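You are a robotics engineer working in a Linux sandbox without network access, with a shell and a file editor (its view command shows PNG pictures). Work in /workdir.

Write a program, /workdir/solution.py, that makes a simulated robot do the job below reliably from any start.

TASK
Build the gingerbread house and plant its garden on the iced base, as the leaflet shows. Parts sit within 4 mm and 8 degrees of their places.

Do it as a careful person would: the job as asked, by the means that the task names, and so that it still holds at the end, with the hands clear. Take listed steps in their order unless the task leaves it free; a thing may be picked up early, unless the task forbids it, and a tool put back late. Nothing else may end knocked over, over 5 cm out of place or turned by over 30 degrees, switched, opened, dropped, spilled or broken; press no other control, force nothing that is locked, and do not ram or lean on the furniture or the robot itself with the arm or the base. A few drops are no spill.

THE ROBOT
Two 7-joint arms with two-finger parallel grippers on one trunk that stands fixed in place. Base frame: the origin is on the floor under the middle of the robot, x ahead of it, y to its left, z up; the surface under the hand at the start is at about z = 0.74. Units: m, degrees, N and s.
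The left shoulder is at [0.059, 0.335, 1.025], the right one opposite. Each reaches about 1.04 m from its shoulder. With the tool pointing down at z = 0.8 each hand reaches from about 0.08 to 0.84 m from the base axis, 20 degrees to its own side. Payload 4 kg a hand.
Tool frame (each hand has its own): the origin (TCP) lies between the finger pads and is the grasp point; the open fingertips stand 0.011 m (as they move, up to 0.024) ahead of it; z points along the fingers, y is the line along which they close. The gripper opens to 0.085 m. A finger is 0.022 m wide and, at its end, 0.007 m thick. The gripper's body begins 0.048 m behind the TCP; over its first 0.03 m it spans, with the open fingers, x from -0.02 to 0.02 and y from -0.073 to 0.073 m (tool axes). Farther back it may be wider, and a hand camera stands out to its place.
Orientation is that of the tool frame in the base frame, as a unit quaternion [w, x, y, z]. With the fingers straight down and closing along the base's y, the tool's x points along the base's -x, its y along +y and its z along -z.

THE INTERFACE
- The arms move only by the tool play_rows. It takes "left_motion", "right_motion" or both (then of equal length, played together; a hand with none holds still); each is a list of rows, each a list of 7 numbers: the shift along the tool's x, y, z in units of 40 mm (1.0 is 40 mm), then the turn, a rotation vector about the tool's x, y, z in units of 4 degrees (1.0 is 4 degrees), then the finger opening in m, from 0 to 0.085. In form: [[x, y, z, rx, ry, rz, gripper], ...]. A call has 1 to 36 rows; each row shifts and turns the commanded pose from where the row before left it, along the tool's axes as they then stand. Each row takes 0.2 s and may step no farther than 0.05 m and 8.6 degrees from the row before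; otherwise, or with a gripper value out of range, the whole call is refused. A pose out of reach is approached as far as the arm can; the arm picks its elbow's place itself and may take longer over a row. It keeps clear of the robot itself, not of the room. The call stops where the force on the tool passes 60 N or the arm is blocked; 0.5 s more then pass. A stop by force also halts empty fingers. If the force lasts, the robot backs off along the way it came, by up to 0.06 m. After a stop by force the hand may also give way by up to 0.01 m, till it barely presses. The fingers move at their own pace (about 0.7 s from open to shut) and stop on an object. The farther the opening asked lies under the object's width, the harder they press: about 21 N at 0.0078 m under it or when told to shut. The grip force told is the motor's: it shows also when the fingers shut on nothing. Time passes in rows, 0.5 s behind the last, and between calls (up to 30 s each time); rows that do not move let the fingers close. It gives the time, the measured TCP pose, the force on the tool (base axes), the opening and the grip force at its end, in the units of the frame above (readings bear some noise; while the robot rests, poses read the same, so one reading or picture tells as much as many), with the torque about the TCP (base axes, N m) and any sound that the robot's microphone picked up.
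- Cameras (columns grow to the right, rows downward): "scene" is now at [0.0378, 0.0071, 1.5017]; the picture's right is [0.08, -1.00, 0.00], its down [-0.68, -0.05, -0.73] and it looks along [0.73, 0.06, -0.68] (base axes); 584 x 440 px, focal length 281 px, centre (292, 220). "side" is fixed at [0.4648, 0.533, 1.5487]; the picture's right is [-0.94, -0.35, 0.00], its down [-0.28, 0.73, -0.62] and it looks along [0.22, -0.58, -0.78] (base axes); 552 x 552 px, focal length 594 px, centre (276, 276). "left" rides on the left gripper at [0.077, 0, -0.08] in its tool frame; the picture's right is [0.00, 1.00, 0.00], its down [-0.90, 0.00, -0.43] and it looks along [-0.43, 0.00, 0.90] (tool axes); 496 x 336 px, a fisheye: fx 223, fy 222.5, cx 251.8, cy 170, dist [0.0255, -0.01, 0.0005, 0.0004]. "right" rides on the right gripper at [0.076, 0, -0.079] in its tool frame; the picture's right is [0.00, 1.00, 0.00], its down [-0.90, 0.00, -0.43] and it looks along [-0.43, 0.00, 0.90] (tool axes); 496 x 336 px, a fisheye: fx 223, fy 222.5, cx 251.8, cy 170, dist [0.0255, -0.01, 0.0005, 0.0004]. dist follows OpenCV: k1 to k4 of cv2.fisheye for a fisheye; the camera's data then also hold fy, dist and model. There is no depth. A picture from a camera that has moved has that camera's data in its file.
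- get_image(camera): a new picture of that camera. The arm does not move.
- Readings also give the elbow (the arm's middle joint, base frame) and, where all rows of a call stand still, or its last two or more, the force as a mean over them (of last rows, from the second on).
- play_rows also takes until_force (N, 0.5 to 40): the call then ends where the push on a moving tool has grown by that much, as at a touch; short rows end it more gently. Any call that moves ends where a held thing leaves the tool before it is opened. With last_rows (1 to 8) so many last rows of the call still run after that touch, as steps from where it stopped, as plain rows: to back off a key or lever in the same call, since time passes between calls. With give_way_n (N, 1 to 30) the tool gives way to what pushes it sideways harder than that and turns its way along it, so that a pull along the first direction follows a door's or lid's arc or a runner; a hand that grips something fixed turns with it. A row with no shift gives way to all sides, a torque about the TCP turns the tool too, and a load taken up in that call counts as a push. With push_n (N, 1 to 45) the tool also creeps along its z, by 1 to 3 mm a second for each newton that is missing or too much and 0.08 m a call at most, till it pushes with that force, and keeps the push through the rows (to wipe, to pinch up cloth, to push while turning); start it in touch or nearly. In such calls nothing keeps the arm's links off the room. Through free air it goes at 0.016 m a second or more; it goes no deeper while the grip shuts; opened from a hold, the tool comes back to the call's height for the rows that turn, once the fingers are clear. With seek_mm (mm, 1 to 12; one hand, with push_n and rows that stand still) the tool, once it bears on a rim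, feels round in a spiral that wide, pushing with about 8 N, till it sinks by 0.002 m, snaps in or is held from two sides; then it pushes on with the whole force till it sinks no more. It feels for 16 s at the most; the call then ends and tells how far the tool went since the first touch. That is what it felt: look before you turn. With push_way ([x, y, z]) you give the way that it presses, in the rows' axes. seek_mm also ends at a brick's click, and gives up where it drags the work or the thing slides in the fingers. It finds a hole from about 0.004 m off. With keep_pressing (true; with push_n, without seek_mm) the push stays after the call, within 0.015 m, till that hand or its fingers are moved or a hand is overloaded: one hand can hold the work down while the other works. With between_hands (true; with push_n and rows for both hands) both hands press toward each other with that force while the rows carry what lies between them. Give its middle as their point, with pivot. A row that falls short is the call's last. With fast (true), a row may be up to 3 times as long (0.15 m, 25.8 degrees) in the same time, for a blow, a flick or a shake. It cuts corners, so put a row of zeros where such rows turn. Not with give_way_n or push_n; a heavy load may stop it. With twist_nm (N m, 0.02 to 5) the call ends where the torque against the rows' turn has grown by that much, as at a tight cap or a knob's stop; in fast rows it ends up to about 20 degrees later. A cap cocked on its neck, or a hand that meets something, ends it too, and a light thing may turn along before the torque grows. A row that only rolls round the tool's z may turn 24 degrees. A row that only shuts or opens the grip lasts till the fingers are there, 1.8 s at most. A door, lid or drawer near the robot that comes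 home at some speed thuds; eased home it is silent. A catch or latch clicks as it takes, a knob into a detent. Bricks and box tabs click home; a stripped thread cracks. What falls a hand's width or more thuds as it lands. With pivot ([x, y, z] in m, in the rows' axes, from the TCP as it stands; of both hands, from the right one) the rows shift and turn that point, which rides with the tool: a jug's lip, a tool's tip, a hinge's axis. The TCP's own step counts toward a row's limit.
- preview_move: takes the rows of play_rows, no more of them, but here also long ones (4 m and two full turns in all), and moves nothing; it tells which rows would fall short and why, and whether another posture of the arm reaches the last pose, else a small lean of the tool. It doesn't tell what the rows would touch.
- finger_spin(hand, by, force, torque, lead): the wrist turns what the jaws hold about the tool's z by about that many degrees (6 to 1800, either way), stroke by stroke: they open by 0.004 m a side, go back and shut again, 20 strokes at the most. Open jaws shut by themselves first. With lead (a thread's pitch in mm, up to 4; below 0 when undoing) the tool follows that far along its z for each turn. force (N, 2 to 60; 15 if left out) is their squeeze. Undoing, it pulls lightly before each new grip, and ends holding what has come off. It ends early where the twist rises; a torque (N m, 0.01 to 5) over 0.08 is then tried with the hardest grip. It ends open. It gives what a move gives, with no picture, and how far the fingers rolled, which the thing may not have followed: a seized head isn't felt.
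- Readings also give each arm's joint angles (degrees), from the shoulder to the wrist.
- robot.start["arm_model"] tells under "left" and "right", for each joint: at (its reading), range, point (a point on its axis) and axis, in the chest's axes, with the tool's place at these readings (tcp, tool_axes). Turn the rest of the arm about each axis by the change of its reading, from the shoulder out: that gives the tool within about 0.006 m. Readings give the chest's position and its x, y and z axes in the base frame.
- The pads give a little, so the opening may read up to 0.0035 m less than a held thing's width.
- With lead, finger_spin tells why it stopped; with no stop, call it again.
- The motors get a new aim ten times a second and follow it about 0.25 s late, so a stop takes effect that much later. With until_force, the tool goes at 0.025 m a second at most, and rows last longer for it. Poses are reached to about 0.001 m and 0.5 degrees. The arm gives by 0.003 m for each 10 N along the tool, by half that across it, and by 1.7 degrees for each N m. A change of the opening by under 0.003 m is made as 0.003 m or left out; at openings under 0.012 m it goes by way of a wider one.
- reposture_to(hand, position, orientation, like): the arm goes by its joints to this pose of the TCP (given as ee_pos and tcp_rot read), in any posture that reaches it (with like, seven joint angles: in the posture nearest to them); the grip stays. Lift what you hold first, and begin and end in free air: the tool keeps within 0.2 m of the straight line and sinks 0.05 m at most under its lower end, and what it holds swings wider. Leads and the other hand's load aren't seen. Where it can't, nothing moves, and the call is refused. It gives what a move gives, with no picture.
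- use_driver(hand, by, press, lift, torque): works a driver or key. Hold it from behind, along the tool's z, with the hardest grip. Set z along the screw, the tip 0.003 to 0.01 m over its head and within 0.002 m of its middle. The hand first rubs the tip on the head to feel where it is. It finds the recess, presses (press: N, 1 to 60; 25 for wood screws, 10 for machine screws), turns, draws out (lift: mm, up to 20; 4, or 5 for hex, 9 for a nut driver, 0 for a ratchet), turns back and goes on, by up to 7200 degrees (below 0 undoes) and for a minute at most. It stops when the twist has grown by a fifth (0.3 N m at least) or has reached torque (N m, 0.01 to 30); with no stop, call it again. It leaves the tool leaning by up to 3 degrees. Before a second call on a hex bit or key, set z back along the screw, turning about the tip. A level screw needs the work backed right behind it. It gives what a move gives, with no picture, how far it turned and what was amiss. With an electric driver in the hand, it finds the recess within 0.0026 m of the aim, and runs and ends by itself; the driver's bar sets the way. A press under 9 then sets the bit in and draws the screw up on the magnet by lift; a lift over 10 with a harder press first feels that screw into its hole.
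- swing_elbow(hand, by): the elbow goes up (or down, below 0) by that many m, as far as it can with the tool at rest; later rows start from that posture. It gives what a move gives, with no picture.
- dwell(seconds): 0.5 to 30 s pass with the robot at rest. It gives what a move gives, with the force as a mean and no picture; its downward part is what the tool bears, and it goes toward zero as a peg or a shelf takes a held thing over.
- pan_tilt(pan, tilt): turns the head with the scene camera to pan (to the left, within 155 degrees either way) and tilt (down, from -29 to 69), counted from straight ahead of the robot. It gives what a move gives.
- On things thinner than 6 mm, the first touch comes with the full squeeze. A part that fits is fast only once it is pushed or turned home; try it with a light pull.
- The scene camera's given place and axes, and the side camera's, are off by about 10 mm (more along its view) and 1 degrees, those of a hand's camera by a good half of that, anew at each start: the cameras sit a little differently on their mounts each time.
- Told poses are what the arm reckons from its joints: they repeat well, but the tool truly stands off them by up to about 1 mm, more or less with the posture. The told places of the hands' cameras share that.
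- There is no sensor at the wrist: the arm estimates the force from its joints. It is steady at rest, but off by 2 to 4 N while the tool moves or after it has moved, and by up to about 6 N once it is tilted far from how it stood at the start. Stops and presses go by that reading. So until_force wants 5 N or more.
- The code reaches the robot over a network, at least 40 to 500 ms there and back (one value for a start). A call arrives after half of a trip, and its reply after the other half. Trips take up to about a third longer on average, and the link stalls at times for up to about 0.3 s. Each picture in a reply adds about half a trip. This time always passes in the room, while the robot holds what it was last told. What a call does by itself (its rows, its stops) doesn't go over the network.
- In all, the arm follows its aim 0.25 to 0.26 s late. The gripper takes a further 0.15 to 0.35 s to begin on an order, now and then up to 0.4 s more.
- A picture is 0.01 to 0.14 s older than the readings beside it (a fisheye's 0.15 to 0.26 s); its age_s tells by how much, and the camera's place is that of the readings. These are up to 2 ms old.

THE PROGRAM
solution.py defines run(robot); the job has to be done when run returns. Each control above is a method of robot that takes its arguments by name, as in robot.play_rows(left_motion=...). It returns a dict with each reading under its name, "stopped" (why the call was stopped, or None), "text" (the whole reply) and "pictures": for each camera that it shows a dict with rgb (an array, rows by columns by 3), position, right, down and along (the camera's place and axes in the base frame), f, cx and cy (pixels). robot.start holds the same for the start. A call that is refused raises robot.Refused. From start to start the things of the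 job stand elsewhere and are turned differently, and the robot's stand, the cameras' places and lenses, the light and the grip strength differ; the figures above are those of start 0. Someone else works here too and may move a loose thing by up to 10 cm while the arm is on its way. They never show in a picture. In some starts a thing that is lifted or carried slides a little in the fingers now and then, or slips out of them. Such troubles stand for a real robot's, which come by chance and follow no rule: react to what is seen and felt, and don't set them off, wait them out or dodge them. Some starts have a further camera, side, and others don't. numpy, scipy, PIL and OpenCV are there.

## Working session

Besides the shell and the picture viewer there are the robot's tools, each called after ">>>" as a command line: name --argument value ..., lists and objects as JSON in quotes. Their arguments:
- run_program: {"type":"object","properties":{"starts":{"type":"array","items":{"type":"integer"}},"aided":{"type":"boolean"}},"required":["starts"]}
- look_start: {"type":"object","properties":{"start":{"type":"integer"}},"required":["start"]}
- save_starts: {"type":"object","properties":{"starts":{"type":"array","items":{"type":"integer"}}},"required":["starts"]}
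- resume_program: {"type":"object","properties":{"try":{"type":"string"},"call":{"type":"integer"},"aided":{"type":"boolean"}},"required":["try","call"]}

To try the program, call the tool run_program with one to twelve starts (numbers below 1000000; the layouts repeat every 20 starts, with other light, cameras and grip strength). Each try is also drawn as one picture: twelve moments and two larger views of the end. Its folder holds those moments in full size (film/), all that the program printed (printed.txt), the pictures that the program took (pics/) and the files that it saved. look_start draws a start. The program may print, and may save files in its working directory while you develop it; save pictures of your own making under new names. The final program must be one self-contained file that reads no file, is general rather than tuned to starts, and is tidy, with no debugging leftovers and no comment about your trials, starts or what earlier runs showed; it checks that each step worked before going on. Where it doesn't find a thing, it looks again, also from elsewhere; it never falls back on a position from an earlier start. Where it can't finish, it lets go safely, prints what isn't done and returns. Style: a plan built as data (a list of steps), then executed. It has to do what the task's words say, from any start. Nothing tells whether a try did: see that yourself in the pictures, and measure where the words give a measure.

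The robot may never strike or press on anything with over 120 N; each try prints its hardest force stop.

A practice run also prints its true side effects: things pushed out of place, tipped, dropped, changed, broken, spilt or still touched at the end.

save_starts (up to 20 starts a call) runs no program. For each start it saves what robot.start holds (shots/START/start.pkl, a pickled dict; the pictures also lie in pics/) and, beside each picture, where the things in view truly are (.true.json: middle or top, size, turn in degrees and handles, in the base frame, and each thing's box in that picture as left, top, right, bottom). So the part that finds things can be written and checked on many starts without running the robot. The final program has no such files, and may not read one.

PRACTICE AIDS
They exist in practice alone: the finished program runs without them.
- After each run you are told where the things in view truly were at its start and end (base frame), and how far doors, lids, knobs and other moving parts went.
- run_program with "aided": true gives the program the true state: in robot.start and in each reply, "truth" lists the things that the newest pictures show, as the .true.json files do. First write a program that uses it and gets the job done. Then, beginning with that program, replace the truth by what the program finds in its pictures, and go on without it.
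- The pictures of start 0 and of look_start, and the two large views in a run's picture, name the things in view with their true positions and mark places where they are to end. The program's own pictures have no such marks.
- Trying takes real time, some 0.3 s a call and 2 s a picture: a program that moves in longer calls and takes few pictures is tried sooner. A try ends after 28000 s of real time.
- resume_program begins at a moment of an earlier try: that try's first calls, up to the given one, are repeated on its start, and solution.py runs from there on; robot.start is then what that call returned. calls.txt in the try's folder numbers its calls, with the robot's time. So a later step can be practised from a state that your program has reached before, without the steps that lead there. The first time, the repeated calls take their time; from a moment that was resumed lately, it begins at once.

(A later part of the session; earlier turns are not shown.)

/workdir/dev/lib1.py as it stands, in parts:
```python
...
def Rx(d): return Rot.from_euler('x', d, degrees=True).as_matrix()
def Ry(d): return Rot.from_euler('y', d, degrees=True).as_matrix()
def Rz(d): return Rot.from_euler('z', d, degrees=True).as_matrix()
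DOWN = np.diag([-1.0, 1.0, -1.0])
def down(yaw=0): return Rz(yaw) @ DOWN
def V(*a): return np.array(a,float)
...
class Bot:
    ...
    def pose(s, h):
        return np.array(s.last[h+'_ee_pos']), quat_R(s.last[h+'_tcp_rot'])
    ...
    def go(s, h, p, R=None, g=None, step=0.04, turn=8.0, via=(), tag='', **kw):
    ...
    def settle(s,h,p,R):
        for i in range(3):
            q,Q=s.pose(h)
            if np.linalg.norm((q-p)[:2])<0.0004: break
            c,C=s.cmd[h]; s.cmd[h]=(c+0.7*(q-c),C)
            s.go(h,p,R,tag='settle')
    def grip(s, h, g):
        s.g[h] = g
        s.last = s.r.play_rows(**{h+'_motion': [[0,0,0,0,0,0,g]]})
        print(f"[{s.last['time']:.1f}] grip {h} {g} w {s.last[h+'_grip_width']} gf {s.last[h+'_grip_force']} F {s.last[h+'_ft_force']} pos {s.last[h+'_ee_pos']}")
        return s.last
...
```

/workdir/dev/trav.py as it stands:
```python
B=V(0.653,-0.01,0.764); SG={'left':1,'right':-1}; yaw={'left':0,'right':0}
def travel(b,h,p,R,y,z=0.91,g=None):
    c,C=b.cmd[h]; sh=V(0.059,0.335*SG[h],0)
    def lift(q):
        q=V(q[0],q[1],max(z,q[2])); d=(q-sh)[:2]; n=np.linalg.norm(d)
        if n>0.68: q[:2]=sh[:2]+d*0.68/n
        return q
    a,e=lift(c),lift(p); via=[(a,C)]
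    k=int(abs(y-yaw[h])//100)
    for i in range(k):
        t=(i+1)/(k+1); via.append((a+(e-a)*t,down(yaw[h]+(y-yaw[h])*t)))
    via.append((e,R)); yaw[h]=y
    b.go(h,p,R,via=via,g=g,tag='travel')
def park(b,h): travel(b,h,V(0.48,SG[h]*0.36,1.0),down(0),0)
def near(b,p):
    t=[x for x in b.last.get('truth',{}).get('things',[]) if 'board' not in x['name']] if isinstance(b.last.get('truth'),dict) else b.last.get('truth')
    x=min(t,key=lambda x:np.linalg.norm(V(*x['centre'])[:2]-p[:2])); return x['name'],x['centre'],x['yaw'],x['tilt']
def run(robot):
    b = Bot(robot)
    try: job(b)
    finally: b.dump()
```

```bash
cd /workdir; cat > dev/e7.py <<'EOF'
def things(b):
    t=b.last.get('truth'); t=t['things'] if isinstance(t,dict) else t
    return [x for x in t if 'board' not in x['name']]
def job(b):
    prev={'t':things(b)}
    def held(h,name,tag):
        p,R=b.pose(h)
        t=[x for x in things(b) if name in x['name']]
        if not t: print('   HELD',name,tag,'none'); return
        x=min(t,key=lambda x:np.linalg.norm(V(*x['centre'])-p))
        print('   HELD',name,h,tag,np.round(R.T@(V(*x['centre'])-p)*1000).tolist(),x['yaw'],x['tilt'],'w',b.last[h+'_grip_width'],'gf',b.last[h+'_grip_force'])
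        cur=things(b)
        for y in cur:
            if y is x: continue
            d=min([np.linalg.norm(V(*y['centre'])-V(*o['centre'])) for o in prev['t'] if o['name']==y['name']]+[9])
            if d>0.0015: print('   MOVED',y['name'],y['centre'],y['yaw'],y['tilt'],'by',round(d,4))
        prev['t']=cur
    def pick(h,p,R,y,op,close,up=0.03,tag=''):
        travel(b,h,p+Z*0.045-V(0.004,0,0)*(p[0]>0.78),R,y,g=op)
        b.go(h,p,R,step=0.01,tag='down'); b.settle(h,p,R); held(h,tag,'before')
        b.grip(h,close); held(h,tag,'gripped')
        b.go(h,p+Z*up-V(0.002,0,0)*(p[0]>0.78),R,step=0.006,tag='lift'); held(h,tag,'lifted')
    def place(h,p,R,y,above,op,tag='',out=None):
        travel(b,h,p+Z*above,R,y,z=0.94); b.settle(h,p+Z*above,R); held(h,tag,'over')
        b.go(h,p-Z*0.001,R,step=0.0015,until_force=6,tag='insert'); held(h,tag,'in')
        b.grip(h,op); 
        c,C=b.cmd[h]; b.go(h,c+(Z if out is None else out)*0.045,C,step=0.015,tag='leave'); held(h,tag,'left')
    park(b,'left'); park(b,'right')
    for h in ('left','right'):
        s=SG[h]; y=-0.01+s*0.245
        pick(h,V(0.723,y,0.793),down(90*s),90*s,0.028,0.003,tag='wall')
        place(h,B+V(0,s*0.04,0.045),down(0),0,0.012,0.02,tag='wall'); park(b,h)
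    for h,x in (('right',0.04),('left',-0.04)):
        s=SG[h]; y=-0.01+s*0.245; R=Rx(-12*s)@down(90*s)
        pick(h,V(0.793,y,0.748)+Ry(-3.5)@V(0,0,0.068),Ry(-3.5)@R,90*s,0.028,0.003,tag='gable')
        place(h,B+V(x,0,0.068),R,90*s,0.052,0.02,tag='gable'); park(b,h)
    for h in ('left','right'):
        s=SG[h]; y=-0.01+s*0.245
        pick(h,V(0.648,y,0.748+0.031),down(0),0,0.035,0.0135,tag='roof')
        T=Rx(-35*s)
        place(h,B+V(0,0,0.0885)+T@V(0,s*0.0335,0.031),T@down(90*s),90*s,0.02,0.032,tag='roof',out=T@Z); park(b,h)
    h='right'; s=-1; R=Rx(25)@down(-90)
    off=-R[:,2]*0.0235   # from the stick's middle to the TCP
    pick(h,V(0.799,-0.01,0.764)+Ry(-10)@off,Ry(-10)@R,-90,0.026,0.009,tag='stick')
    Q=Rz(-90)
    place(h,B+V(0,0,0.0967)+Q@off,Q@R,-180,0.02,0.026,tag='stick'); park(b,h)
    for h,y,hole,z,kind in (('left',0.251,(60,96.5),0.7905,'tree'),('right',-0.25,(60,-97),0.7905,'tree'),('right',0.155,(0,-97),0.7905,'tree'),
                   ('left',0.203,(-78,30),0.8,'lolli'),('right',-0.31,(-78,-30),0.8,'lolli'),('left',0.299,(-20,96.5),0.794,'toad'),('right',-0.19,(-70,-90),0.794,'toad')):
        s=SG[h]
        if kind=='lolli':
            L=DOWN.T@Ry(-15)@DOWN; R0=down(90*s)@L; R1=down(0)@L; y0,y1=90*s,0; k=0.012
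        else: R0=R1=down(270*s); y0=y1=270*s; k=0
        pick(h,V(0.568,y,z)-k*R0[:,2],R0,y0,0.036,dict(tree=0.0185,lolli=0.016,toad=0.017)[kind],tag=kind)
        place(h,V(B[0]+hole[0]/1000,B[1]+hole[1]/1000,z)-k*R1[:,2],R1,y1,0.02,0.034,tag=kind)
        if y!=-0.25: park(b,h)
EOF
cat dev/lib1.py dev/trav.py dev/e7.py > solution.py
```

```text
(no output)
```

>>> run_program --starts '[0,1,2,3,4,5]' --aided true

```text
start 0: the program ran to its end; ended at 417 s after 188 calls; force stops 0; side effects: house side0 broken; picture: runs/008_start0/film.png
truly, at the start (base frame, m): gingerbread wall middle [0.723, 0.235, 0.773], turned -90.0 degrees; gingerbread gable middle [0.793, 0.235, 0.792], turned -90.0 degrees; gingerbread roof middle [0.648, 0.235, 0.759], turned 0.0 degrees; gingerbread wall middle [0.723, -0.255, 0.773], turned -90.0 degrees; gingerbread gable middle [0.793, -0.255, 0.792], turned -90.0 degrees; gingerbread roof middle [0.648, -0.255, 0.759], turned 0.0 degrees; peppermint stick middle [0.799, -0.01, 0.764], turned 0.0 degrees; sugar tree middle [0.568, 0.155, 0.78], turned -90.0 degrees; sugar tree middle [0.568, 0.251, 0.78], turned -90.0 degrees; sugar tree middle [0.568, -0.25, 0.78], turned -90.0 degrees; orange lollipop middle [0.568, 0.203, 0.78], turned -90.0 degrees; orange lollipop middle [0.568, -0.31, 0.78], turned -90.0 degrees; red toadstool middle [0.568, 0.299, 0.771], turned -90.0 degrees; red toadstool middle [0.568, -0.19, 0.771], turned -90.0 degrees; iced base middle [0.653, -0.01, 0.759], turned -90.0 degrees; green work board middle [0.683, -0.01, 0.752], turned -90.0 degrees
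truly, at the end (base frame, m): gingerbread wall middle [-10.304, -8.096, -59.975], turned -90.0 degrees; gingerbread gable middle [0.613, -0.01, 0.808], turned -90.0 degrees; gingerbread roof middle [0.653, 0.024, 0.842], turned 90.0 degrees; gingerbread wall middle [0.653, -0.051, 0.789], turned -1.0 degrees; gingerbread gable middle [0.693, -0.011, 0.808], turned -90.0 degrees; gingerbread roof middle [0.654, -0.046, 0.842], turned -91.0 degrees; peppermint stick middle [0.655, -0.011, 0.859], turned -90.0 degrees; sugar tree middle [0.654, -0.108, 0.78], turned -90.0 degrees; sugar tree middle [0.713, 0.086, 0.78], turned -90.0 degrees; sugar tree middle [0.714, -0.108, 0.78], turned -90.0 degrees; orange lollipop middle [0.575, 0.02, 0.78], turned -180.0 degrees; orange lollipop middle [0.575, -0.041, 0.78], turned 0.0 degrees; red toadstool middle [0.632, 0.086, 0.771], turned -90.0 degrees; red toadstool middle [0.584, -0.1, 0.771], turned -90.0 degrees
stop None 
   HELD toad left in [-0.0, -0.0, 24.0] -90.0 0 w 0.0208 gf 6.2
[370.4] grip left 0.034 w 0.034 gf 0.1 F [0.9, -1.4, 1.8] pos [0.6323, 0.0863, 0.7933]
[371.8] leave left [0.633  0.0865 0.838 ] err [-0.3 -0.3  0.7] rot [-0.1  0.1 -0.3] F [0.7, -0.6, -0.3] w 0.034 gf 0.0 stop None 
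   HELD toad left left [-0.0, -1.0, 68.0] -90.0 0 w 0.034 gf 0.0
[380.9] travel left [0.48 0.36 1.  ] err [0.2 0.3 0.1] rot [ 0.1  0.  -0.3] F [1.4, -1.3, 0.6] w 0.034 gf 0.1 stop None 
[390.1] travel right [ 0.568 -0.19   0.839] err [-0.8 -0.5  0.5] rot [-0.   0.2 -0.3] F [0.5, 0.7, -1.1] w 0.0367 gf 0.0 stop None 
[391.9] down right [ 0.568 -0.19   0.794] err [-1.4 -0.3  0.8] rot [-0.   0.2 -0.3] F [1.9, 1.5, -0.2] w 0.0367 gf 0.1 stop None 
[392.8] settle right [ 0.568 -0.19   0.794] err [-0.4 -0.5 -0.2] rot [ 0.   0.  -0.3] F [1.0, 1.7, -0.4] w 0.0367 gf 0.0 stop None 
[393.7] settle right [ 0.568 -0.19   0.794] err [-0.4 -0.4 -0.2] rot [ 0.   0.  -0.3] F [0.9, 1.6, -0.3] w 0.0367 gf 0.0 stop None 
[394.6] settle right [ 0.568 -0.19   0.794] err [ 0.  -0.3  0. ] rot [ 0.   0.  -0.3] F [-0.7, 1.4, -0.7] w 0.0367 gf 0.0 stop None 
   HELD toad right before [-0.0, 0.0, 23.0] -90.0 0 w 0.0367 gf 0.0
[396.1] grip right 0.017 w 0.0208 gf 7.1 F [-0.4, 1.3, -0.4] pos [0.5681, -0.1902, 0.7944]
   HELD toad right gripped [-0.0, 0.0, 23.0] -90.0 0 w 0.0208 gf 7.1
[397.9] lift right [ 0.568 -0.19   0.824] err [0.2 0.3 0.4] rot [ 0.   0.  -0.3] F [0.5, 1.0, -3.7] w 0.0208 gf 6.6 stop None 
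   HELD toad right lifted [0.0, 0.0, 23.0] -90.0 0 w 0.0208 gf 6.6
[400.6] travel right [ 0.583 -0.1    0.814] err [ 1.  -0.3  0.7] rot [ 0.1 -0.1 -0.2] F [1.2, -0.2, -1.8] w 0.0208 gf 6.8 stop None 
[401.5] settle right [ 0.583 -0.1    0.814] err [-0.2  0.3  0.4] rot [ 0.   0.  -0.3] F [-0.6, -0.4, -2.8] w 0.0208 gf 6.9 stop None 
   HELD toad right over [0.0, -0.0, 23.0] -90.0 0 w 0.0208 gf 6.9
[405.0] insert right [ 0.583 -0.1    0.793] err [0.3 0.4 1.2] rot [ 0.   0.  -0.3] F [0.4, 0.3, -0.1] w 0.0208 gf 6.0 stop None 
   HELD toad right in [0.0, -1.0, 23.0] -90.0 0 w 0.0208 gf 6.0
[406.3] grip right 0.034 w 0.034 gf 0.0 F [-0.4, -0.1, -2.5] pos [0.5833, -0.0996, 0.7927]
[407.7] leave right [ 0.583 -0.1    0.838] err [-0.3  0.3  0.2] rot [ 0.  -0.2 -0.3] F [0.2, -1.0, -2.0] w 0.034 gf 0.1 stop None 
   HELD toad right left [0.0, -1.0, 67.0] -90.0 0 w 0.034 gf 0.1
[416.9] travel right [ 0.48 -0.36  1.  ] err [-2.1  1.  -0.5] rot [ 0.1 -0.1 -0.5] F [1.6, 1.4, -3.9] w 0.034 gf 0.1 stop None

start 1: the program ran to its end; ended at 402 s after 181 calls; force stops 0; side effects: house side0 broken; house gable0 broken; house side1 broken; picture: runs/008_start1/film.png
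truly, at the start (base frame, m): gingerbread wall middle [0.723, 0.235, 0.773], turned -90.0 degrees; gingerbread gable middle [0.793, 0.235, 0.792], turned -90.0 degrees; gingerbread roof middle [0.648, 0.235, 0.759], turned 0.0 degrees; gingerbread wall middle [0.723, -0.255, 0.773], turned -90.0 degrees; gingerbread gable middle [0.793, -0.255, 0.792], turned -90.0 degrees; gingerbread roof middle [0.648, -0.255, 0.759], turned 0.0 degrees; peppermint stick middle [0.799, -0.01, 0.764], turned 0.0 degrees; sugar tree middle [0.568, 0.155, 0.78], turned -90.0 degrees; sugar tree middle [0.568, 0.251, 0.78], turned -90.0 degrees; sugar tree middle [0.568, -0.25, 0.78], turned -90.0 degrees; orange lollipop middle [0.568, 0.203, 0.78], turned -90.0 degrees; orange lollipop middle [0.568, -0.31, 0.78], turned -90.0 degrees; red toadstool middle [0.568, 0.299, 0.771], turned -90.0 degrees; red toadstool middle [0.568, -0.19, 0.771], turned -90.0 degrees; iced base middle [0.653, -0.01, 0.759], turned -90.0 degrees; green work board middle [0.683, -0.01, 0.752], turned -90.0 degrees
truly, at the end (base frame, m): gingerbread wall middle [-10.304, -8.096, -59.975], turned -90.0 degrees; gingerbread gable middle [-11.306, -8.095, -59.956], turned -90.0 degrees; gingerbread roof middle [0.591, 0.08, 0.781], turned 33.0 degrees; gingerbread wall middle [-13.303, -8.095, -59.975], turned -90.0 degrees; gingerbread gable middle [0.672, -0.003, 0.783], turned -76.0 degrees; gingerbread roof middle [0.653, -0.028, 0.801], turned -73.0 degrees; peppermint stick middle [0.651, 0.035, 0.792], turned -71.0 degrees; sugar tree middle [0.654, -0.107, 0.78], turned -90.0 degrees; sugar tree middle [0.713, 0.086, 0.78], turned -90.0 degrees; sugar tree middle [0.714, -0.107, 0.78],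 turned -90.0 degrees; orange lollipop middle [0.575, 0.02, 0.78], turned -180.0 degrees; orange lollipop middle [0.574, -0.04, 0.78], turned 0.0 degrees; red toadstool middle [0.633, 0.087, 0.771], turned -75.0 degrees; red toadstool middle [0.583, -0.1, 0.771], turned -90.0 degrees
 as was asked; the commanded pose now lies on the row's line, as far along as the tool got"]
   HELD toad left in [-1.0, 1.0, 22.0] -83.0 0 w 0.0205 gf 8.5
   MOVED gingerbread roof [0.598, 0.082, 0.788] 31.0 25 by 0.0088
   MOVED gingerbread roof [0.654, -0.028, 0.802] -74.0 8 by 0.0022
   MOVED peppermint stick [0.653, 0.035, 0.794] -42.0 80 by 0.0046
[358.8] grip left 0.034 w 0.034 gf 0.0 F [0.7, 2.2, 2.6] pos [0.6323, 0.0866, 0.7994]
[360.1] leave left [0.6324 0.0866 0.8445] err [0.2 0.  0. ] rot [-0.  -0.2  0. ] F [-0.9, 1.0, 0.9] w 0.034 gf 0.0 stop None 
   HELD toad left left [1.0, 0.0, 73.0] -75.0 0 w 0.034 gf 0.0
   MOVED gingerbread roof [0.591, 0.08, 0.781] 33.0 10 by 0.0101
   MOVED peppermint stick [0.651, 0.035, 0.792] -71.0 81 by 0.0028
[369.1] travel left [0.48 0.36 1.  ] err [-0.4 -0.5  0.7] rot [ 0.1 -0.1  0. ] F [1.7, -2.6, -0.8] w 0.034 gf 0.1 stop None 
[378.2] travel right [ 0.568 -0.19   0.839] err [-0.7  0.1  0.3] rot [0.2 0.  0.1] F [-0.6, -1.8, 2.8] w 0.0345 gf 0.0 stop None 
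[379.9] down right [ 0.568 -0.19   0.794] err [-1.4 -0.3 -0.1] rot [0.1 0.1 0.2] F [-0.6, -1.5, 3.1] w 0.0345 gf 0.1 stop None 
[380.7] settle right [ 0.568 -0.19   0.794] err [-0.1  0.   0.2] rot [0.1 0.1 0.2] F [-1.0, -1.4, 2.4] w 0.0345 gf 0.1 stop None 
   HELD toad right before [0.0, -0.0, 23.0] -90.0 0 w 0.0345 gf 0.1
[382.0] grip right 0.017 w 0.0208 gf 8.2 F [-1.0, -1.5, 2.4] pos [0.5681, -0.1899, 0.7944]
   HELD toad right gripped [0.0, 0.0, 23.0] -90.0 0 w 0.0208 gf 8.2
[383.6] lift right [ 0.568 -0.19   0.824] err [-0.3  0.1  1.2] rot [0.1 0.1 0.2] F [-0.1, -0.3, 3.0] w 0.0208 gf 8.6 stop None 
   HELD toad right lifted [1.0, -0.0, 24.0] -90.0 0 w 0.0208 gf 8.6
[386.3] travel right [ 0.583 -0.1    0.814] err [ 0.  -0.   0.5] rot [0.1 0.1 0.2] F [-0.1, -0.9, 1.9] w 0.0208 gf 8.6 stop None 
   HELD toad right over [1.0, -0.0, 23.0] -90.0 0 w 0.0208 gf 8.6
[389.9] insert right [ 0.583 -0.1    0.793] err [-0.2  0.3  1.6] rot [0.1 0.1 0.2] F [-1.7, -2.9, 5.4] w 0.0208 gf 9.0 stop None 
   HELD toad right in [0.0, -0.0, 24.0] -90.0 0 w 0.0208 gf 9.0
[391.1] grip right 0.034 w 0.034 gf 0.1 F [-0.6, -2.2, 2.6] pos [0.5825, -0.0994, 0.7932]
[392.4] leave right [ 0.583 -0.1    0.838] err [-0.7  0.9  0.8] rot [ 0.1 -0.1  0.2] F [0.3, -1.6, 1.4] w 0.034 gf 0.1 stop None 
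   HELD toad right left [1.0, -1.0, 68.0] -90.0 0 w 0.034 gf 0.1
[401.5] travel right [ 0.48 -0.36  1.  ] err [0.2 0.7 0.6] rot [ 0.2 -0.2  0.1] F [-0.4, -1.4, 1.9] w 0.034 gf 0.1 stop None

start 2: the program ran to its end; ended at 413 s after 190 calls; force stops 0; side effects: house side0 broken; house side1 broken; picture: runs/008_start2/film.png
truly, at the start (base frame, m): gingerbread wall middle [0.723, 0.235, 0.773], turned -90.0 degrees; gingerbread gable middle [0.793, 0.235, 0.792], turned -90.0 degrees; gingerbread roof middle [0.648, 0.235, 0.759], turned 0.0 degrees; gingerbread wall middle [0.723, -0.255, 0.773], turned -90.0 degrees; gingerbread gable middle [0.793, -0.255, 0.792], turned -90.0 degrees; gingerbread roof middle [0.648, -0.255, 0.759], turned 0.0 degrees; peppermint stick middle [0.799, -0.01, 0.764], turned 0.0 degrees; sugar tree middle [0.568, 0.155, 0.78], turned -90.0 degrees; sugar tree middle [0.568, 0.251, 0.78], turned -90.0 degrees; sugar tree middle [0.568, -0.25, 0.78], turned -90.0 degrees; orange lollipop middle [0.568, 0.203, 0.78], turned -90.0 degrees; orange lollipop middle [0.568, -0.31, 0.78], turned -90.0 degrees; red toadstool middle [0.568, 0.299, 0.771], turned -90.0 degrees; red toadstool middle [0.568, -0.19, 0.771], turned -90.0 degrees; iced base middle [0.653, -0.01, 0.759], turned -90.0 degrees; green work board middle [0.683, -0.01, 0.752], turned -90.0 degrees
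truly, at the end (base frame, m): gingerbread wall middle [-10.303, -8.096, -59.975], turned -90.0 degrees; gingerbread gable middle [0.613, -0.011, 0.808], turned -90.0 degrees; gingerbread roof middle [0.653, 0.025, 0.842], turned 91.0 degrees; gingerbread wall middle [-13.303, -8.095, -59.975], turned -90.0 degrees; gingerbread gable middle [0.693, -0.01, 0.809], turned -90.0 degrees; gingerbread roof middle [0.653, -0.045, 0.842], turned -89.0 degrees; peppermint stick middle [0.652, -0.01, 0.859], turned -89.0 degrees; sugar tree middle [0.653, -0.107, 0.78], turned -90.0 degrees; sugar tree middle [0.714, 0.086, 0.78], turned -90.0 degrees; sugar tree middle [0.713, -0.107, 0.78], turned -90.0 degrees; orange lollipop middle [0.575, 0.02, 0.78], turned 180.0 degrees; orange lollipop middle [0.575, -0.04, 0.78], turned 0.0 degrees; red toadstool middle [0.633, 0.087, 0.771], turned -90.0 degrees; red toadstool middle [0.583, -0.1, 0.771], turned -90.0 degrees
stop None 
   HELD toad left left [1.0, 0.0, 67.0] -90.0 0 w 0.0336 gf 0.0
[375.7] travel left [0.48 0.36 1.  ] err [-0.2  0.3 -0.4] rot [-0.1 -0.1  0.2] F [0.5, -0.3, 0.0] w 0.0336 gf 0.1 stop None 
[384.9] travel right [ 0.568 -0.19   0.839] err [-0.6 -0.7  0.4] rot [ 0.1  0.1 -0. ] F [-2.1, -0.7, -0.2] w 0.0372 gf 0.1 stop None 
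[386.6] down right [ 0.568 -0.19   0.794] err [-1.6 -1.4 -0.1] rot [ 0.1  0.1 -0. ] F [-2.7, -1.4, -1.1] w 0.0372 gf 0.2 stop None 
[387.4] settle right [ 0.568 -0.19   0.794] err [1.  0.1 1.1] rot [ 0.1  0.1 -0. ] F [-2.5, -0.9, -1.0] w 0.0372 gf 0.0 stop None 
[388.3] settle right [ 0.568 -0.19   0.794] err [-0.5  0.  -0.3] rot [ 0.1  0.1 -0. ] F [-1.5, 0.0, -0.4] w 0.0372 gf 0.2 stop None 
[389.1] settle right [ 0.568 -0.19   0.794] err [-0.3  0.  -0.1] rot [ 0.1  0.1 -0. ] F [-1.5, 0.0, -0.3] w 0.0372 gf 0.0 stop None 
   HELD toad right before [0.0, -0.0, 23.0] -90.0 0 w 0.0372 gf 0.0
[391.0] grip right 0.017 w 0.0204 gf 10.5 F [-1.5, 0.1, -0.4] pos [0.5676, -0.1901, 0.794]
   HELD toad right gripped [-0.0, -0.0, 23.0] -90.0 0 w 0.0204 gf 10.5
[392.7] lift right [ 0.568 -0.19   0.824] err [0.3 0.1 0.8] rot [0.1 0.1 0.1] F [-1.2, 0.0, 0.1] w 0.0204 gf 10.3 stop None 
   HELD toad right lifted [0.0, 0.0, 23.0] -90.0 0 w 0.0204 gf 10.3
[395.4] travel right [ 0.583 -0.1    0.814] err [ 0.7 -0.4  0.2] rot [ 0.1  0.1 -0. ] F [-2.7, -0.1, 0.3] w 0.0204 gf 10.2 stop None 
[396.3] settle right [ 0.583 -0.1    0.814] err [-0.5 -0.2  0.3] rot [ 0.1  0.1 -0. ] F [-2.4, 0.2, -0.2] w 0.0204 gf 10.6 stop None 
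[397.2] settle right [ 0.583 -0.1    0.814] err [-0.5 -0.3  0.2] rot [ 0.1  0.1 -0. ] F [-2.4, 0.1, -0.3] w 0.0204 gf 10.5 stop None 
[398.0] settle right [ 0.583 -0.1    0.814] err [ 0.6  0.4 -0. ] rot [-0.   0.2 -0. ] F [-2.6, -1.1, -0.6] w 0.0204 gf 10.7 stop None 
   HELD toad right over [0.0, 1.0, 23.0] -90.0 0 w 0.0204 gf 10.7
[401.5] insert right [ 0.583 -0.1    0.793] err [0.5 0.7 0.9] rot [ 0.1  0.1 -0. ] F [-2.5, 0.0, 1.5] w 0.0209 gf 10.3 stop None 
   HELD toad right in [1.0, 0.0, 23.0] -90.0 0 w 0.0209 gf 10.3
[402.8] grip right 0.034 w 0.0344 gf 0.0 F [-2.7, -0.3, -0.4] pos [0.5835, -0.0993, 0.7926]
[404.0] leave right [ 0.583 -0.1    0.838] err [0.  0.3 0.3] rot [ 0.1  0.1 -0. ] F [-1.9, 0.5, -0.9] w 0.0344 gf 0.0 stop None 
   HELD toad right left [0.0, -0.0, 67.0] -90.0 0 w 0.0344 gf 0.0
[413.2] travel right [ 0.48 -0.36  1.  ] err [-0.5  0.4  0.1] rot [ 0.  -0.2  0.1] F [-0.6, 1.1, -0.3] w 0.0344 gf 0.0 stop None

start 3: the program ran to its end; ended at 399 s after 185 calls; force stops 0; side effects: none; picture: runs/008_start3/film.png
truly, at the start (base frame, m): gingerbread wall middle [0.723, 0.235, 0.773], turned -90.0 degrees; gingerbread gable middle [0.793, 0.235, 0.792], turned -90.0 degrees; gingerbread roof middle [0.648, 0.235, 0.759], turned 0.0 degrees; gingerbread wall middle [0.723, -0.255, 0.773], turned -90.0 degrees; gingerbread gable middle [0.793, -0.255, 0.792], turned -90.0 degrees; gingerbread roof middle [0.648, -0.255, 0.759], turned 0.0 degrees; peppermint stick middle [0.799, -0.01, 0.764], turned 0.0 degrees; sugar tree middle [0.568, 0.155, 0.78], turned -90.0 degrees; sugar tree middle [0.568, 0.251, 0.78], turned -90.0 degrees; sugar tree middle [0.568, -0.25, 0.78], turned -90.0 degrees; orange lollipop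 middle [0.568, 0.203, 0.78], turned -90.0 degrees; orange lollipop middle [0.568, -0.31, 0.78], turned -90.0 degrees; red toadstool middle [0.568, 0.299, 0.771], turned -90.0 degrees; red toadstool middle [0.568, -0.19, 0.771], turned -90.0 degrees; iced base middle [0.653, -0.01, 0.759], turned -90.0 degrees; green work board middle [0.683, -0.01, 0.752], turned -90.0 degrees
truly, at the end (base frame, m): gingerbread wall middle [0.653, 0.03, 0.789], turned 180.0 degrees; gingerbread gable middle [0.613, -0.009, 0.808], turned -90.0 degrees; gingerbread roof middle [0.653, 0.025, 0.842], turned 89.0 degrees; gingerbread wall middle [0.653, -0.05, 0.789], turned 0.0 degrees; gingerbread gable middle [0.692, -0.011, 0.808], turned -90.0 degrees; gingerbread roof middle [0.653, -0.045, 0.842], turned -91.0 degrees; peppermint stick middle [0.653, -0.01, 0.859], turned -91.0 degrees; sugar tree middle [0.653, -0.107, 0.78], turned -90.0 degrees; sugar tree middle [0.713, 0.086, 0.78], turned -90.0 degrees; sugar tree middle [0.713, -0.108, 0.78], turned -90.0 degrees; orange lollipop middle [0.574, 0.02, 0.78], turned 180.0 degrees; orange lollipop middle [0.575, -0.04, 0.78], turned 0.0 degrees; red toadstool middle [0.633, 0.086, 0.771], turned -90.0 degrees; red toadstool middle [0.583, -0.1, 0.771], turned -90.0 degrees
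1.2, 0.4, 0.9] pos [0.6329, 0.087, 0.7935]
[353.6] leave left [0.633  0.0865 0.838 ] err [ 0.  -0.1  1. ] rot [-0.1 -0.1  0. ] F [0.8, -0.6, 1.1] w 0.0339 gf 0.1 stop None 
   HELD toad left left [-0.0, -0.0, 68.0] -90.0 0 w 0.0339 gf 0.1
[362.8] travel left [0.48 0.36 1.  ] err [0.1 0.  1.5] rot [ 0.1 -0.1  0.2] F [1.7, 0.5, 0.4] w 0.0339 gf 0.1 stop None 
[372.1] travel right [ 0.568 -0.19   0.839] err [-0.4  0.5  1.1] rot [-0.2  0.2 -0. ] F [0.3, -0.5, 0.5] w 0.0367 gf 0.1 stop None 
[373.7] down right [ 0.568 -0.19   0.794] err [-0.6 -0.2  0.3] rot [-0.2  0.2 -0. ] F [1.6, -0.8, 0.3] w 0.0367 gf 0.1 stop None 
[374.5] settle right [ 0.568 -0.19   0.794] err [-1.  -0.4  0.6] rot [-0.2  0.2 -0. ] F [1.1, -0.5, 0.4] w 0.0367 gf 0.0 stop None 
[375.3] settle right [ 0.568 -0.19   0.794] err [ 0.2 -0.2  0. ] rot [-0.2  0.2 -0. ] F [0.7, -0.4, 0.6] w 0.0367 gf 0.1 stop None 
   HELD toad right before [-0.0, 0.0, 23.0] -90.0 0 w 0.0367 gf 0.1
[376.8] grip right 0.017 w 0.0207 gf 8.0 F [0.7, -0.4, 0.9] pos [0.5684, -0.1901, 0.794]
   HELD toad right gripped [-0.0, 0.0, 23.0] -90.0 0 w 0.0207 gf 8.0
[378.4] lift right [ 0.568 -0.19   0.824] err [0.2 0.  0.8] rot [-0.2  0.2 -0. ] F [1.2, 0.0, 0.1] w 0.0207 gf 7.6 stop None 
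   HELD toad right lifted [-0.0, 0.0, 23.0] -90.0 0 w 0.0207 gf 7.6
[381.0] travel right [ 0.583 -0.1    0.814] err [0.3 1.  0.2] rot [-0.   0.2 -0. ] F [1.1, -1.0, 0.4] w 0.0207 gf 8.2 stop None 
[381.8] settle right [ 0.583 -0.1    0.814] err [ 0.2 -0.5 -0.1] rot [-0.2  0.2 -0. ] F [1.6, -0.2, 0.8] w 0.0207 gf 8.1 stop None 
[382.7] settle right [ 0.583 -0.1    0.814] err [ 0.3 -0.4  0.1] rot [-0.2  0.2 -0. ] F [1.6, -0.2, 0.8] w 0.0207 gf 7.6 stop None 
[383.5] settle right [ 0.583 -0.1    0.814] err [0.1 0.7 0.5] rot [-0.2  0.2 -0. ] F [0.4, -0.3, 0.2] w 0.0207 gf 8.5 stop None 
   HELD toad right over [1.0, 0.0, 24.0] -90.0 0 w 0.0207 gf 8.5
[386.9] insert right [ 0.583 -0.1    0.793] err [0.  0.6 0.9] rot [-0.2  0.2 -0. ] F [0.9, 0.1, 0.6] w 0.0207 gf 8.1 stop None 
   HELD toad right in [1.0, -0.0, 23.0] -90.0 0 w 0.0207 gf 8.1
[388.1] grip right 0.034 w 0.0339 gf 0.1 F [0.6, 0.7, -0.1] pos [0.583, -0.0993, 0.7926]
[389.4] leave right [ 0.583 -0.1    0.838] err [ 0.1 -0.  -0.3] rot [-0.1  0.1 -0. ] F [0.2, 0.2, -0.4] w 0.0339 gf 0.1 stop None 
   HELD toad right left [-0.0, 0.0, 67.0] -90.0 0 w 0.0339 gf 0.1
[398.6] travel right [ 0.48 -0.36  1.  ] err [-0.9  0.2  0.5] rot [ 0.  -0.2 -0.2] F [0.3, -0.2, 0.4] w 0.0339 gf 0.1 stop None

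start 4: the program ran to its end; ended at 423 s after 178 calls; force stops 0; side effects: house side0 broken; house gable0 broken; house side1 broken; picture: runs/008_start4/film.png
truly, at the start (base frame, m): gingerbread wall middle [0.723, 0.235, 0.773], turned -90.0 degrees; gingerbread gable middle [0.793, 0.235, 0.792], turned -90.0 degrees; gingerbread roof middle [0.648, 0.235, 0.759], turned 0.0 degrees; gingerbread wall middle [0.723, -0.255, 0.773], turned -90.0 degrees; gingerbread gable middle [0.793, -0.255, 0.792], turned -90.0 degrees; gingerbread roof middle [0.648, -0.255, 0.759], turned 0.0 degrees; peppermint stick middle [0.799, -0.01, 0.764], turned 0.0 degrees; sugar tree middle [0.568, 0.155, 0.78], turned -90.0 degrees; sugar tree middle [0.568, 0.251, 0.78], turned -90.0 degrees; sugar tree middle [0.568, -0.25, 0.78], turned -90.0 degrees; orange lollipop middle [0.568, 0.203, 0.78], turned -90.0 degrees; orange lollipop middle [0.568, -0.31, 0.78], turned -90.0 degrees; red toadstool middle [0.568, 0.299, 0.771], turned -90.0 degrees; red toadstool middle [0.568, -0.19, 0.771], turned -90.0 degrees; iced base middle [0.653, -0.01, 0.759], turned -90.0 degrees; green work board middle [0.683, -0.01, 0.752], turned -90.0 degrees
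truly, at the end (base frame, m): gingerbread wall middle [-10.304, -8.096, -59.975], turned -90.0 degrees; gingerbread gable middle [-11.306, -8.095, -59.956], turned -90.0 degrees; gingerbread roof middle [0.664, 0.009, 0.792], turned 108.0 degrees; gingerbread wall middle [-13.303, -8.095, -59.975], turned -90.0 degrees; gingerbread gable middle [0.741, -0.01, 0.768], turned -90.0 degrees; gingerbread roof middle [0.646, -0.047, 0.791], turned -100.0 degrees; peppermint stick middle [0.649, -0.015, 0.792], turned -99.0 degrees; sugar tree middle [0.654, -0.107, 0.78], turned -90.0 degrees; sugar tree middle [0.713, 0.086, 0.78], turned -90.0 degrees; sugar tree middle [0.713, -0.107, 0.78], turned -90.0 degrees; orange lollipop middle [0.575, 0.02, 0.78], turned -180.0 degrees; orange lollipop middle [0.575, -0.04, 0.78], turned 0.0 degrees; red toadstool middle [0.634, 0.086, 0.771], turned -90.0 degrees; red toadstool middle [0.583, -0.1, 0.771], turned -90.0 degrees
n the tool changed by as much as was asked; the commanded pose now lies on the row's line, as far along as the tool got"]
   HELD toad left in [-0.0, -0.0, 23.0] -90.0 0 w 0.0207 gf 12.4
[376.0] grip left 0.034 w 0.0343 gf 0.0 F [0.2, -1.6, 1.4] pos [0.6334, 0.0865, 0.7941]
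[377.4] leave left [0.6334 0.0865 0.8391] err [-0.3 -0.5  0.4] rot [ 0.  -0.2  0. ] F [0.3, -1.6, 0.0] w 0.0343 gf 0.0 stop None 
   HELD toad left left [0.0, 1.0, 68.0] -90.0 0 w 0.0343 gf 0.0
[386.9] travel left [0.48 0.36 1.  ] err [ 0.2  0.  -0.3] rot [ 0.1 -0.3 -0.3] F [0.2, -0.9, 0.4] w 0.0343 gf 0.1 stop None 
[396.3] travel right [ 0.568 -0.19   0.839] err [-0.6 -0.7  2.2] rot [ 0.2  0.  -0.2] F [0.6, 0.5, -0.1] w 0.0371 gf 0.0 stop None 
[398.1] down right [ 0.568 -0.19   0.794] err [-0.5 -0.7  1.6] rot [ 0.2  0.1 -0.2] F [0.8, 1.0, -0.2] w 0.0371 gf 0.0 stop None 
[399.1] settle right [ 0.568 -0.19   0.794] err [0.5 0.5 0.3] rot [ 0.2  0.  -0.2] F [-0.3, 0.5, -0.6] w 0.0371 gf 0.0 stop None 
[400.0] settle right [ 0.568 -0.19   0.794] err [-0.3 -0.1  0.4] rot [ 0.2  0.  -0.2] F [-0.1, 0.5, -0.7] w 0.0371 gf 0.0 stop None 
   HELD toad right before [-0.0, -0.0, 23.0] -90.0 0 w 0.0371 gf 0.0
[401.6] grip right 0.017 w 0.0204 gf 14.5 F [-0.4, 0.2, -1.0] pos [0.5676, -0.1899, 0.7942]
   HELD toad right gripped [0.0, -0.0, 23.0] -90.0 0 w 0.0204 gf 14.5
[403.4] lift right [ 0.568 -0.19   0.824] err [-0.8 -0.1  0.6] rot [ 0.2  0.  -0.2] F [-0.3, -0.4, -2.6] w 0.0204 gf 14.3 stop None 
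   HELD toad right lifted [-0.0, 0.0, 24.0] -90.0 0 w 0.0204 gf 14.3
[406.2] travel right [ 0.583 -0.1    0.814] err [ 0.4 -0.1  1. ] rot [ 0.2  0.  -0.2] F [0.8, -1.1, -0.4] w 0.0204 gf 14.5 stop None 
[407.2] settle right [ 0.583 -0.1    0.814] err [-0.2 -0.2 -0.2] rot [ 0.2  0.1 -0.2] F [0.2, -0.5, 0.5] w 0.0204 gf 14.7 stop None 
   HELD toad right over [1.0, -0.0, 24.0] -90.0 0 w 0.0204 gf 14.7
[410.8] insert right [ 0.583 -0.1    0.793] err [-0.7 -0.3  1.2] rot [ 0.2  0.  -0.2] F [-0.7, -0.3, 2.7] w 0.0204 gf 14.5 stop None 
   HELD toad right in [-0.0, -1.0, 23.0] -90.0 0 w 0.0204 gf 14.5
[412.2] grip right 0.034 w 0.0343 gf 0.1 F [-0.4, 0.7, -0.1] pos [0.5825, -0.1003, 0.7928]
[413.6] leave right [ 0.583 -0.1    0.838] err [-0.8  0.1  0.2] rot [ 0.2  0.  -0.2] F [0.0, 0.5, -1.3] w 0.0343 gf 0.1 stop None 
   HELD toad right left [0.0, -1.0, 67.0] -90.0 0 w 0.0343 gf 0.1
[423.0] travel right [ 0.48 -0.36  1.  ] err [-1.8 -0.1 -0.4] rot [0.3 0.  0. ] F [0.1, 1.6, -1.3] w 0.0343 gf 0.1 stop None

start 5: the program ran to its end; ended at 400 s after 185 calls; force stops 0; side effects: house lollipop3 on the floor; house lollipop4 on the floor; house side0 broken; house gable0 broken; house side1 broken; house gable1 broken; picture: runs/008_start5/film.png
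truly, at the start (base frame, m): gingerbread wall middle [0.723, 0.235, 0.773], turned -90.0 degrees; gingerbread gable middle [0.793, 0.235, 0.792], turned -90.0 degrees; gingerbread roof middle [0.648, 0.235, 0.759], turned 0.0 degrees; gingerbread wall middle [0.723, -0.255, 0.773], turned -90.0 degrees; gingerbread gable middle [0.793, -0.255, 0.792], turned -90.0 degrees; gingerbread roof middle [0.648, -0.255, 0.759], turned 0.0 degrees; peppermint stick middle [0.799, -0.01, 0.764], turned 0.0 degrees; sugar tree middle [0.568, 0.155, 0.78], turned -90.0 degrees; sugar tree middle [0.568, 0.251, 0.78], turned -90.0 degrees; sugar tree middle [0.568, -0.25, 0.78], turned -90.0 degrees; orange lollipop middle [0.568, 0.203, 0.78], turned -90.0 degrees; orange lollipop middle [0.568, -0.31, 0.78], turned -90.0 degrees; red toadstool middle [0.568, 0.299, 0.771], turned -90.0 degrees; red toadstool middle [0.568, -0.19, 0.771], turned -90.0 degrees; iced base middle [0.653, -0.01, 0.759], turned -90.0 degrees; green work board middle [0.683, -0.01, 0.752], turned -90.0 degrees
truly, at the end (base frame, m): gingerbread wall middle [-10.303, -8.096, -59.975], turned -90.0 degrees; gingerbread gable middle [0.566, -0.011, 0.768], turned -89.0 degrees; gingerbread roof middle [0.666, 0.012, 0.794], turned 75.0 degrees; gingerbread wall middle [-13.303, -8.095, -59.975], turned -90.0 degrees; gingerbread gable middle [-14.306, -8.094, -59.956], turned -90.0 degrees; gingerbread roof middle [0.654, -0.043, 0.792], turned -83.0 degrees; peppermint stick middle [0.651, -0.005, 0.788], turned -82.0 degrees; sugar tree middle [0.653, -0.107, 0.78], turned -90.0 degrees; sugar tree middle [0.713, 0.086, 0.78], turned -90.0 degrees; sugar tree middle [0.713, -0.107, 0.78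], turned -90.0 degrees; orange lollipop middle [0.178, 0.368, 0.008], turned -100.0 degrees; orange lollipop middle [0.474, -0.024, 0.008], turned -63.0 degrees; red toadstool middle [0.633, 0.086, 0.771], turned -90.0 degrees; red toadstool middle [0.583, -0.1, 0.771], turned -90.0 degrees
8  0.6  0.4] rot [-0.1 -0.4 -0.2] F [2.7, 0.0, 1.9] w 0.0345 gf 0.1 stop None 
   HELD toad left left [-1.0, 0.0, 67.0] -90.0 0 w 0.0345 gf 0.1
[362.9] travel left [0.48 0.36 1.  ] err [-0.1  1.4 -1.2] rot [-0.3 -0.1  0.1] F [0.4, -2.9, 3.5] w 0.0345 gf 0.0 stop None 
[372.0] travel right [ 0.568 -0.19   0.839] err [ 0.9 -0.7 -1.2] rot [-0.   0.2  0.2] F [0.9, 1.0, 2.2] w 0.0372 gf 0.0 stop None 
[373.6] down right [ 0.568 -0.19   0.794] err [ 0.9 -0.3 -1.6] rot [0.1 0.1 0.2] F [1.4, 0.8, 2.0] w 0.0372 gf 0.1 stop None 
[374.5] settle right [ 0.568 -0.19   0.794] err [ 0.6 -0.1 -0.1] rot [0.1 0.1 0.2] F [1.6, 1.2, 1.2] w 0.0372 gf 0.0 stop None 
[375.3] settle right [ 0.568 -0.19   0.794] err [-0.6  0.2  0.1] rot [0.1 0.1 0.2] F [2.1, 1.5, 1.2] w 0.0372 gf 0.1 stop None 
[376.1] settle right [ 0.568 -0.19   0.794] err [1.1 0.  0.3] rot [0.1 0.1 0.2] F [2.2, 1.5, 1.7] w 0.0372 gf 0.2 stop None 
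   HELD toad right before [0.0, 1.0, 23.0] -90.0 0 w 0.0372 gf 0.2
[377.9] grip right 0.017 w 0.0204 gf 13.1 F [1.4, 1.8, 1.0] pos [0.569, -0.1902, 0.7941]
   HELD toad right gripped [-0.0, -0.0, 23.0] -90.0 0 w 0.0204 gf 13.1
[379.5] lift right [ 0.568 -0.19   0.824] err [0.2 0.4 0.2] rot [0.1 0.1 0.2] F [0.8, 0.6, -1.2] w 0.0216 gf 0.1 stop None 
   HELD toad right lifted [0.0, 0.0, 23.0] -90.0 0 w 0.0216 gf 0.1
[382.1] travel right [ 0.583 -0.1    0.814] err [ 0.8 -0.5  0.9] rot [ 0.1 -0.1  0.1] F [0.2, 0.9, 1.6] w 0.02 gf 12.3 stop None 
[382.9] settle right [ 0.583 -0.1    0.814] err [ 0.2  0.5 -0.8] rot [0.  0.  0.1] F [0.5, 0.1, 1.4] w 0.02 gf 12.3 stop None 
[383.8] settle right [ 0.583 -0.1    0.814] err [0.2 0.7 0.8] rot [0.2 0.  0.1] F [0.7, 0.0, 0.4] w 0.02 gf 12.5 stop None 
[384.6] settle right [ 0.583 -0.1    0.814] err [-0.8 -0.5 -0.4] rot [0.2 0.  0.1] F [0.4, 0.0, 0.5] w 0.02 gf 12.6 stop None 
   HELD toad right over [1.0, 0.0, 24.0] -90.0 0 w 0.02 gf 12.6
[388.0] insert right [ 0.583 -0.1    0.793] err [-0.5  0.2  0.8] rot [0.2 0.  0.1] F [1.4, 0.5, 4.7] w 0.02 gf 12.2 stop None 
   HELD toad right in [0.0, -0.0, 23.0] -90.0 0 w 0.02 gf 12.2
[389.2] grip right 0.034 w 0.0341 gf 0.1 F [0.4, 1.0, 2.3] pos [0.5825, -0.1009, 0.7928]
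[390.5] leave right [ 0.583 -0.1    0.838] err [-0.3 -0.5  0.2] rot [ 0.1 -0.1  0.1] F [-0.3, 1.3, -0.5] w 0.0341 gf 0.0 stop None 
   HELD toad right left [-0.0, -0.0, 67.0] -90.0 0 w 0.0341 gf 0.0
[399.6] travel right [ 0.48 -0.36  1.  ] err [-0.8 -0.3 -0.7] rot [0.2 0.  0. ] F [0.8, 0.0, 0.4] w 0.0341 gf 0.1 stop None
```

```bash
cd /workdir; for s in 0 1 2 3 4 5; do echo "== $s"; grep -E "HELD (wall|gable)" runs/008_start$s/printed.txt | grep -E "gripped|lifted|over|none" | cut -c9- | awk '{printf "%s | ", $0; if (NR%3==0) print ""}' | sed 's/\.0\b//g' | cut -c1-230; echo; done; grep -E "HELD (lolli|stick|roof|tree)" runs/008_start5/printed.txt | grep -E "gripped|lifted|over"| cut -c9-
```

```text
== 0
wall left gripped [490, -0, 20] -90 0 w 0.0065 gf 20.6 | wall left lifted [490, 1, 50] -90 0 w 0.0065 gf 20.3 | wall left over [-69, -286, 47] -90 0 w 0.0065 gf 20.3 | 
wall right gripped [0, 0, 20] -90 0 w 0.006 gf 6.8 | wall right lifted [-0, 0, 20] -90 0 w 0.006 gf 7.2 | wall right over [0, -1, 20] 0 0 w 0.006 gf 7.7 | 
gable right gripped [-5, 1, 23] -90 3 w 0.006 gf 19.7 | gable right lifted [-6, 0, 24] -90 3 w 0.006 gf 19.8 | gable right over [-6, 1, 24] -90 0 w 0.006 gf 20.4 | 
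gable left gripped [-5, -0, 23] -90 3 w 0.006 gf 7.5 | gable left lifted [-5, 0, 22] -90 3 w 0.006 gf 7.6 | gable left over [-4, 0, 23] -90 0 w 0.006 gf 8 | 

== 1
wall left gripped [490, -1, 19] -90 0 w 0.006 gf 26.5 | wall left lifted [489, -1, 50] -90 0 w 0.006 gf 26.3 | wall left over [-69, -285, 49] -90 0 w 0.006 gf 26.4 | 
wall right gripped [-7770, -10930, 60794] -90 1 w 0.0065 gf 26 | wall right lifted [-7857, -10844, 60829] -90 1 w 0.0065 gf 26.6 | wall right over [10973, -8146, 60780] -90 1 w 0.0065 gf 26.2 | 
gable right gripped [-5, -0, 24] -90 3 w 0.006 gf 10 | gable right lifted [-6, -0, 24] -90 3 w 0.006 gf 10.5 | gable right over [-5, 1, 24] -90 0 w 0.006 gf 10.5 | 
gable left gripped [240, 96, 54] -90 0 w 0.0027 gf 21.5 | gable left lifted [234, 95, 83] -90 0 w 0.0027 gf 21 | gable left over [-15, -81, 74] -90 0 w 0.0027 gf 20.6 | 

== 2
wall left gripped [491, -1, 22] -90 0 w 0.0069 gf 25.4 | wall left lifted [491, -1, 52] -90 0 w 0.0069 gf 25.9 | wall left over [-68, -286, 48] -90 0 w 0.0069 gf 25.6 | 
wall right gripped [-7926, -11112, 60741] -90 0 w 0.0064 gf 25.2 | wall right lifted [-7926, -11284, 60740] -90 0 w 0.0064 gf 24.9 | wall right over [10939, -8311, 60763] -90 0 w 0.0064 gf 25.3 | 
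gable right gripped [-5, 0, 24] -90 4 w 0.006 gf 10.1 | gable right lifted [-5, -0, 23] -90 4 w 0.006 gf 9.7 | gable right over [-5, -1, 23] -90 0 w 0.006 gf 9.9 | 
gable left gripped [-5, 0, 24] -90 4 w 0.006 gf 9.6 | gable left lifted [-5, 0, 25] -90 4 w 0.006 gf 10.2 | gable left over [-4, -1, 25] -90 0 w 0.006 gf 9.7 | 

== 3
wall left gripped [0, 0, 20] -90 0 w 0.0059 gf 9.1 | wall left lifted [1, 0, 20] -90 0 w 0.0059 gf 9.8 | wall left over [1, -0, 20] 180 0 w 0.0059 gf 9.4 | 
wall right gripped [0, 0, 20] -90 0 w 0.0059 gf 9.2 | wall right lifted [-0, 0, 19] -90 0 w 0.0059 gf 9.4 | wall right over [-1, -0, 19] 0 1 w 0.0059 gf 8.9 | 
gable right gripped [-6, -0, 24] -90 3 w 0.0059 gf 9.3 | gable right lifted [-6, 0, 23] -90 3 w 0.0059 gf 9.4 | gable right over [-6, -0, 23] -90 0 w 0.0059 gf 9.8 | 
gable left gripped [-6, -0, 23] -90 3 w 0.0059 gf 9.3 | gable left lifted [-6, 0, 23] -90 3 w 0.0059 gf 9.5 | gable left over [-6, -0, 23] -90 0 w 0.0059 gf 9.3 | 

== 4
wall left gripped [490, -0, 19] -90 0 w 0.0071 gf 33.4 | wall left lifted [490, -0, 51] -90 0 w 0.0071 gf 33.2 | wall left over [-67, -286, 50] -90 0 w 0.0071 gf 33.4 | 
wall right gripped [-7857, -11188, 60737] -90 1 w 0.0068 gf 33.4 | wall right lifted [-7857, -11188, 60767] -90 1 w 0.0068 gf 33.7 | wall right over [10909, -7990, 60812] -90 1 w 0.0068 gf 34.1 | 
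gable right gripped [-5, 1, 23] -90 3 w 0.0061 gf 13.1 | gable right lifted [-6, -0, 23] -90 3 w 0.0061 gf 13 | gable right over [-6, -0, 24] -90 0 w 0.0061 gf 13.1 | 
gable left gripped [239, 97, 54] -90 0 w 0.0027 gf 27.9 | gable left lifted [233, 96, 84] -90 0 w 0.0027 gf 27.7 | gable left over [-15, -80, 75] -90 0 w 0.0027 gf 28.5 | 

== 5
wall left gripped [489, -2, 21] -90 0 w 0.0064 gf 34.9 | wall left lifted [490, -1, 52] -90 0 w 0.0064 gf 35 | wall left over [-69, -285, 48] -90 0 w 0.0064 gf 35.2 | 
wall right gripped [-7927, -10768, 60803] -90 1 w 0.0064 gf 35.4 | wall right lifted [-7927, -10940, 60802] -90 1 w 0.0064 gf 35.8 | wall right over [10956, -8167, 60780] -90 1 w 0.0064 gf 35.2 | 
gable right gripped [475, 3, 126] -90 0 w 0.0029 gf 29.9 | gable right lifted [469, 3, 155] -90 0 w 0.0029 gf 29.8 | gable right over [220, 100, 142] -90 0 w 0.0029 gf 30.7 | 
gable left gripped [-5, -1, 24] -90 3 w 0.006 gf 34.6 | gable left lifted [-5, -1, 24] -90 3 w 0.006 gf 34.8 | gable left over [-4, -0, 24] -90 0 w 0.006 gf 34.1 | 

roof left gripped [0.0, 0.0, 21.0] 0.0 0 w 0.0175 gf 15.7
roof left lifted [0.0, -0.0, 21.0] 0.0 0 w 0.0175 gf 15.6
roof left over [2.0, -0.0, 20.0] 90.0 35 w 0.0175 gf 15.7
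roof right gripped [1.0, -0.0, 19.0] 0.0 0 w 0.0175 gf 15.5
roof right lifted [0.0, 0.0, 19.0] 0.0 0 w 0.0175 gf 16.6
roof right over [1.0, 0.0, 20.0] -90.0 35 w 0.0175 gf 15.4
stick right gripped [0.0, 0.0, 24.0] 0.0 8 w 0.012 gf 13.8
stick right lifted [0.0, 0.0, 24.0] 0.0 8 w 0.012 gf 13.9
stick right over [-0.0, 0.0, 24.0] -90.0 19 w 0.012 gf 13.4
tree left gripped [-0.0, 1.0, 10.0] -90.0 0 w 0.022 gf 13.4
tree left lifted [-0.0, 1.0, 10.0] -90.0 0 w 0.022 gf 13.6
tree left over [-0.0, 0.0, 9.0] -90.0 0 w 0.022 gf 13.4
tree right gripped [0.0, -0.0, 9.0] -90.0 0 w 0.022 gf 12.4
tree right lifted [1.0, -1.0, 10.0] -90.0 0 w 0.022 gf 13.5
tree right over [1.0, -0.0, 10.0] -90.0 0 w 0.022 gf 12.6
tree right gripped [0.0, 0.0, 10.0] -90.0 0 w 0.022 gf 12.3
tree right lifted [-0.0, 0.0, 10.0] -90.0 0 w 0.022 gf 12.9
tree right over [-0.0, -0.0, 9.0] -90.0 0 w 0.022 gf 13.2
lolli left gripped [6.0, -1.0, 31.0] -90.0 1 w 0.0192 gf 12.8
lolli left lifted [6.0, -1.0, 30.0] -90.0 1 w 0.0192 gf 13.0
lolli left over [6.0, 0.0, 31.0] -171.0 2 w 0.0189 gf 13.4
lolli right gripped [5.0, -0.0, 32.0] -90.0 0 w 0.0192 gf 12.2
lolli right lifted [5.0, -0.0, 31.0] -90.0 0 w 0.0192 gf 12.3
lolli right over [5.0, -0.0, 31.0] 8.0 1 w 0.0189 gf 13.0
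```

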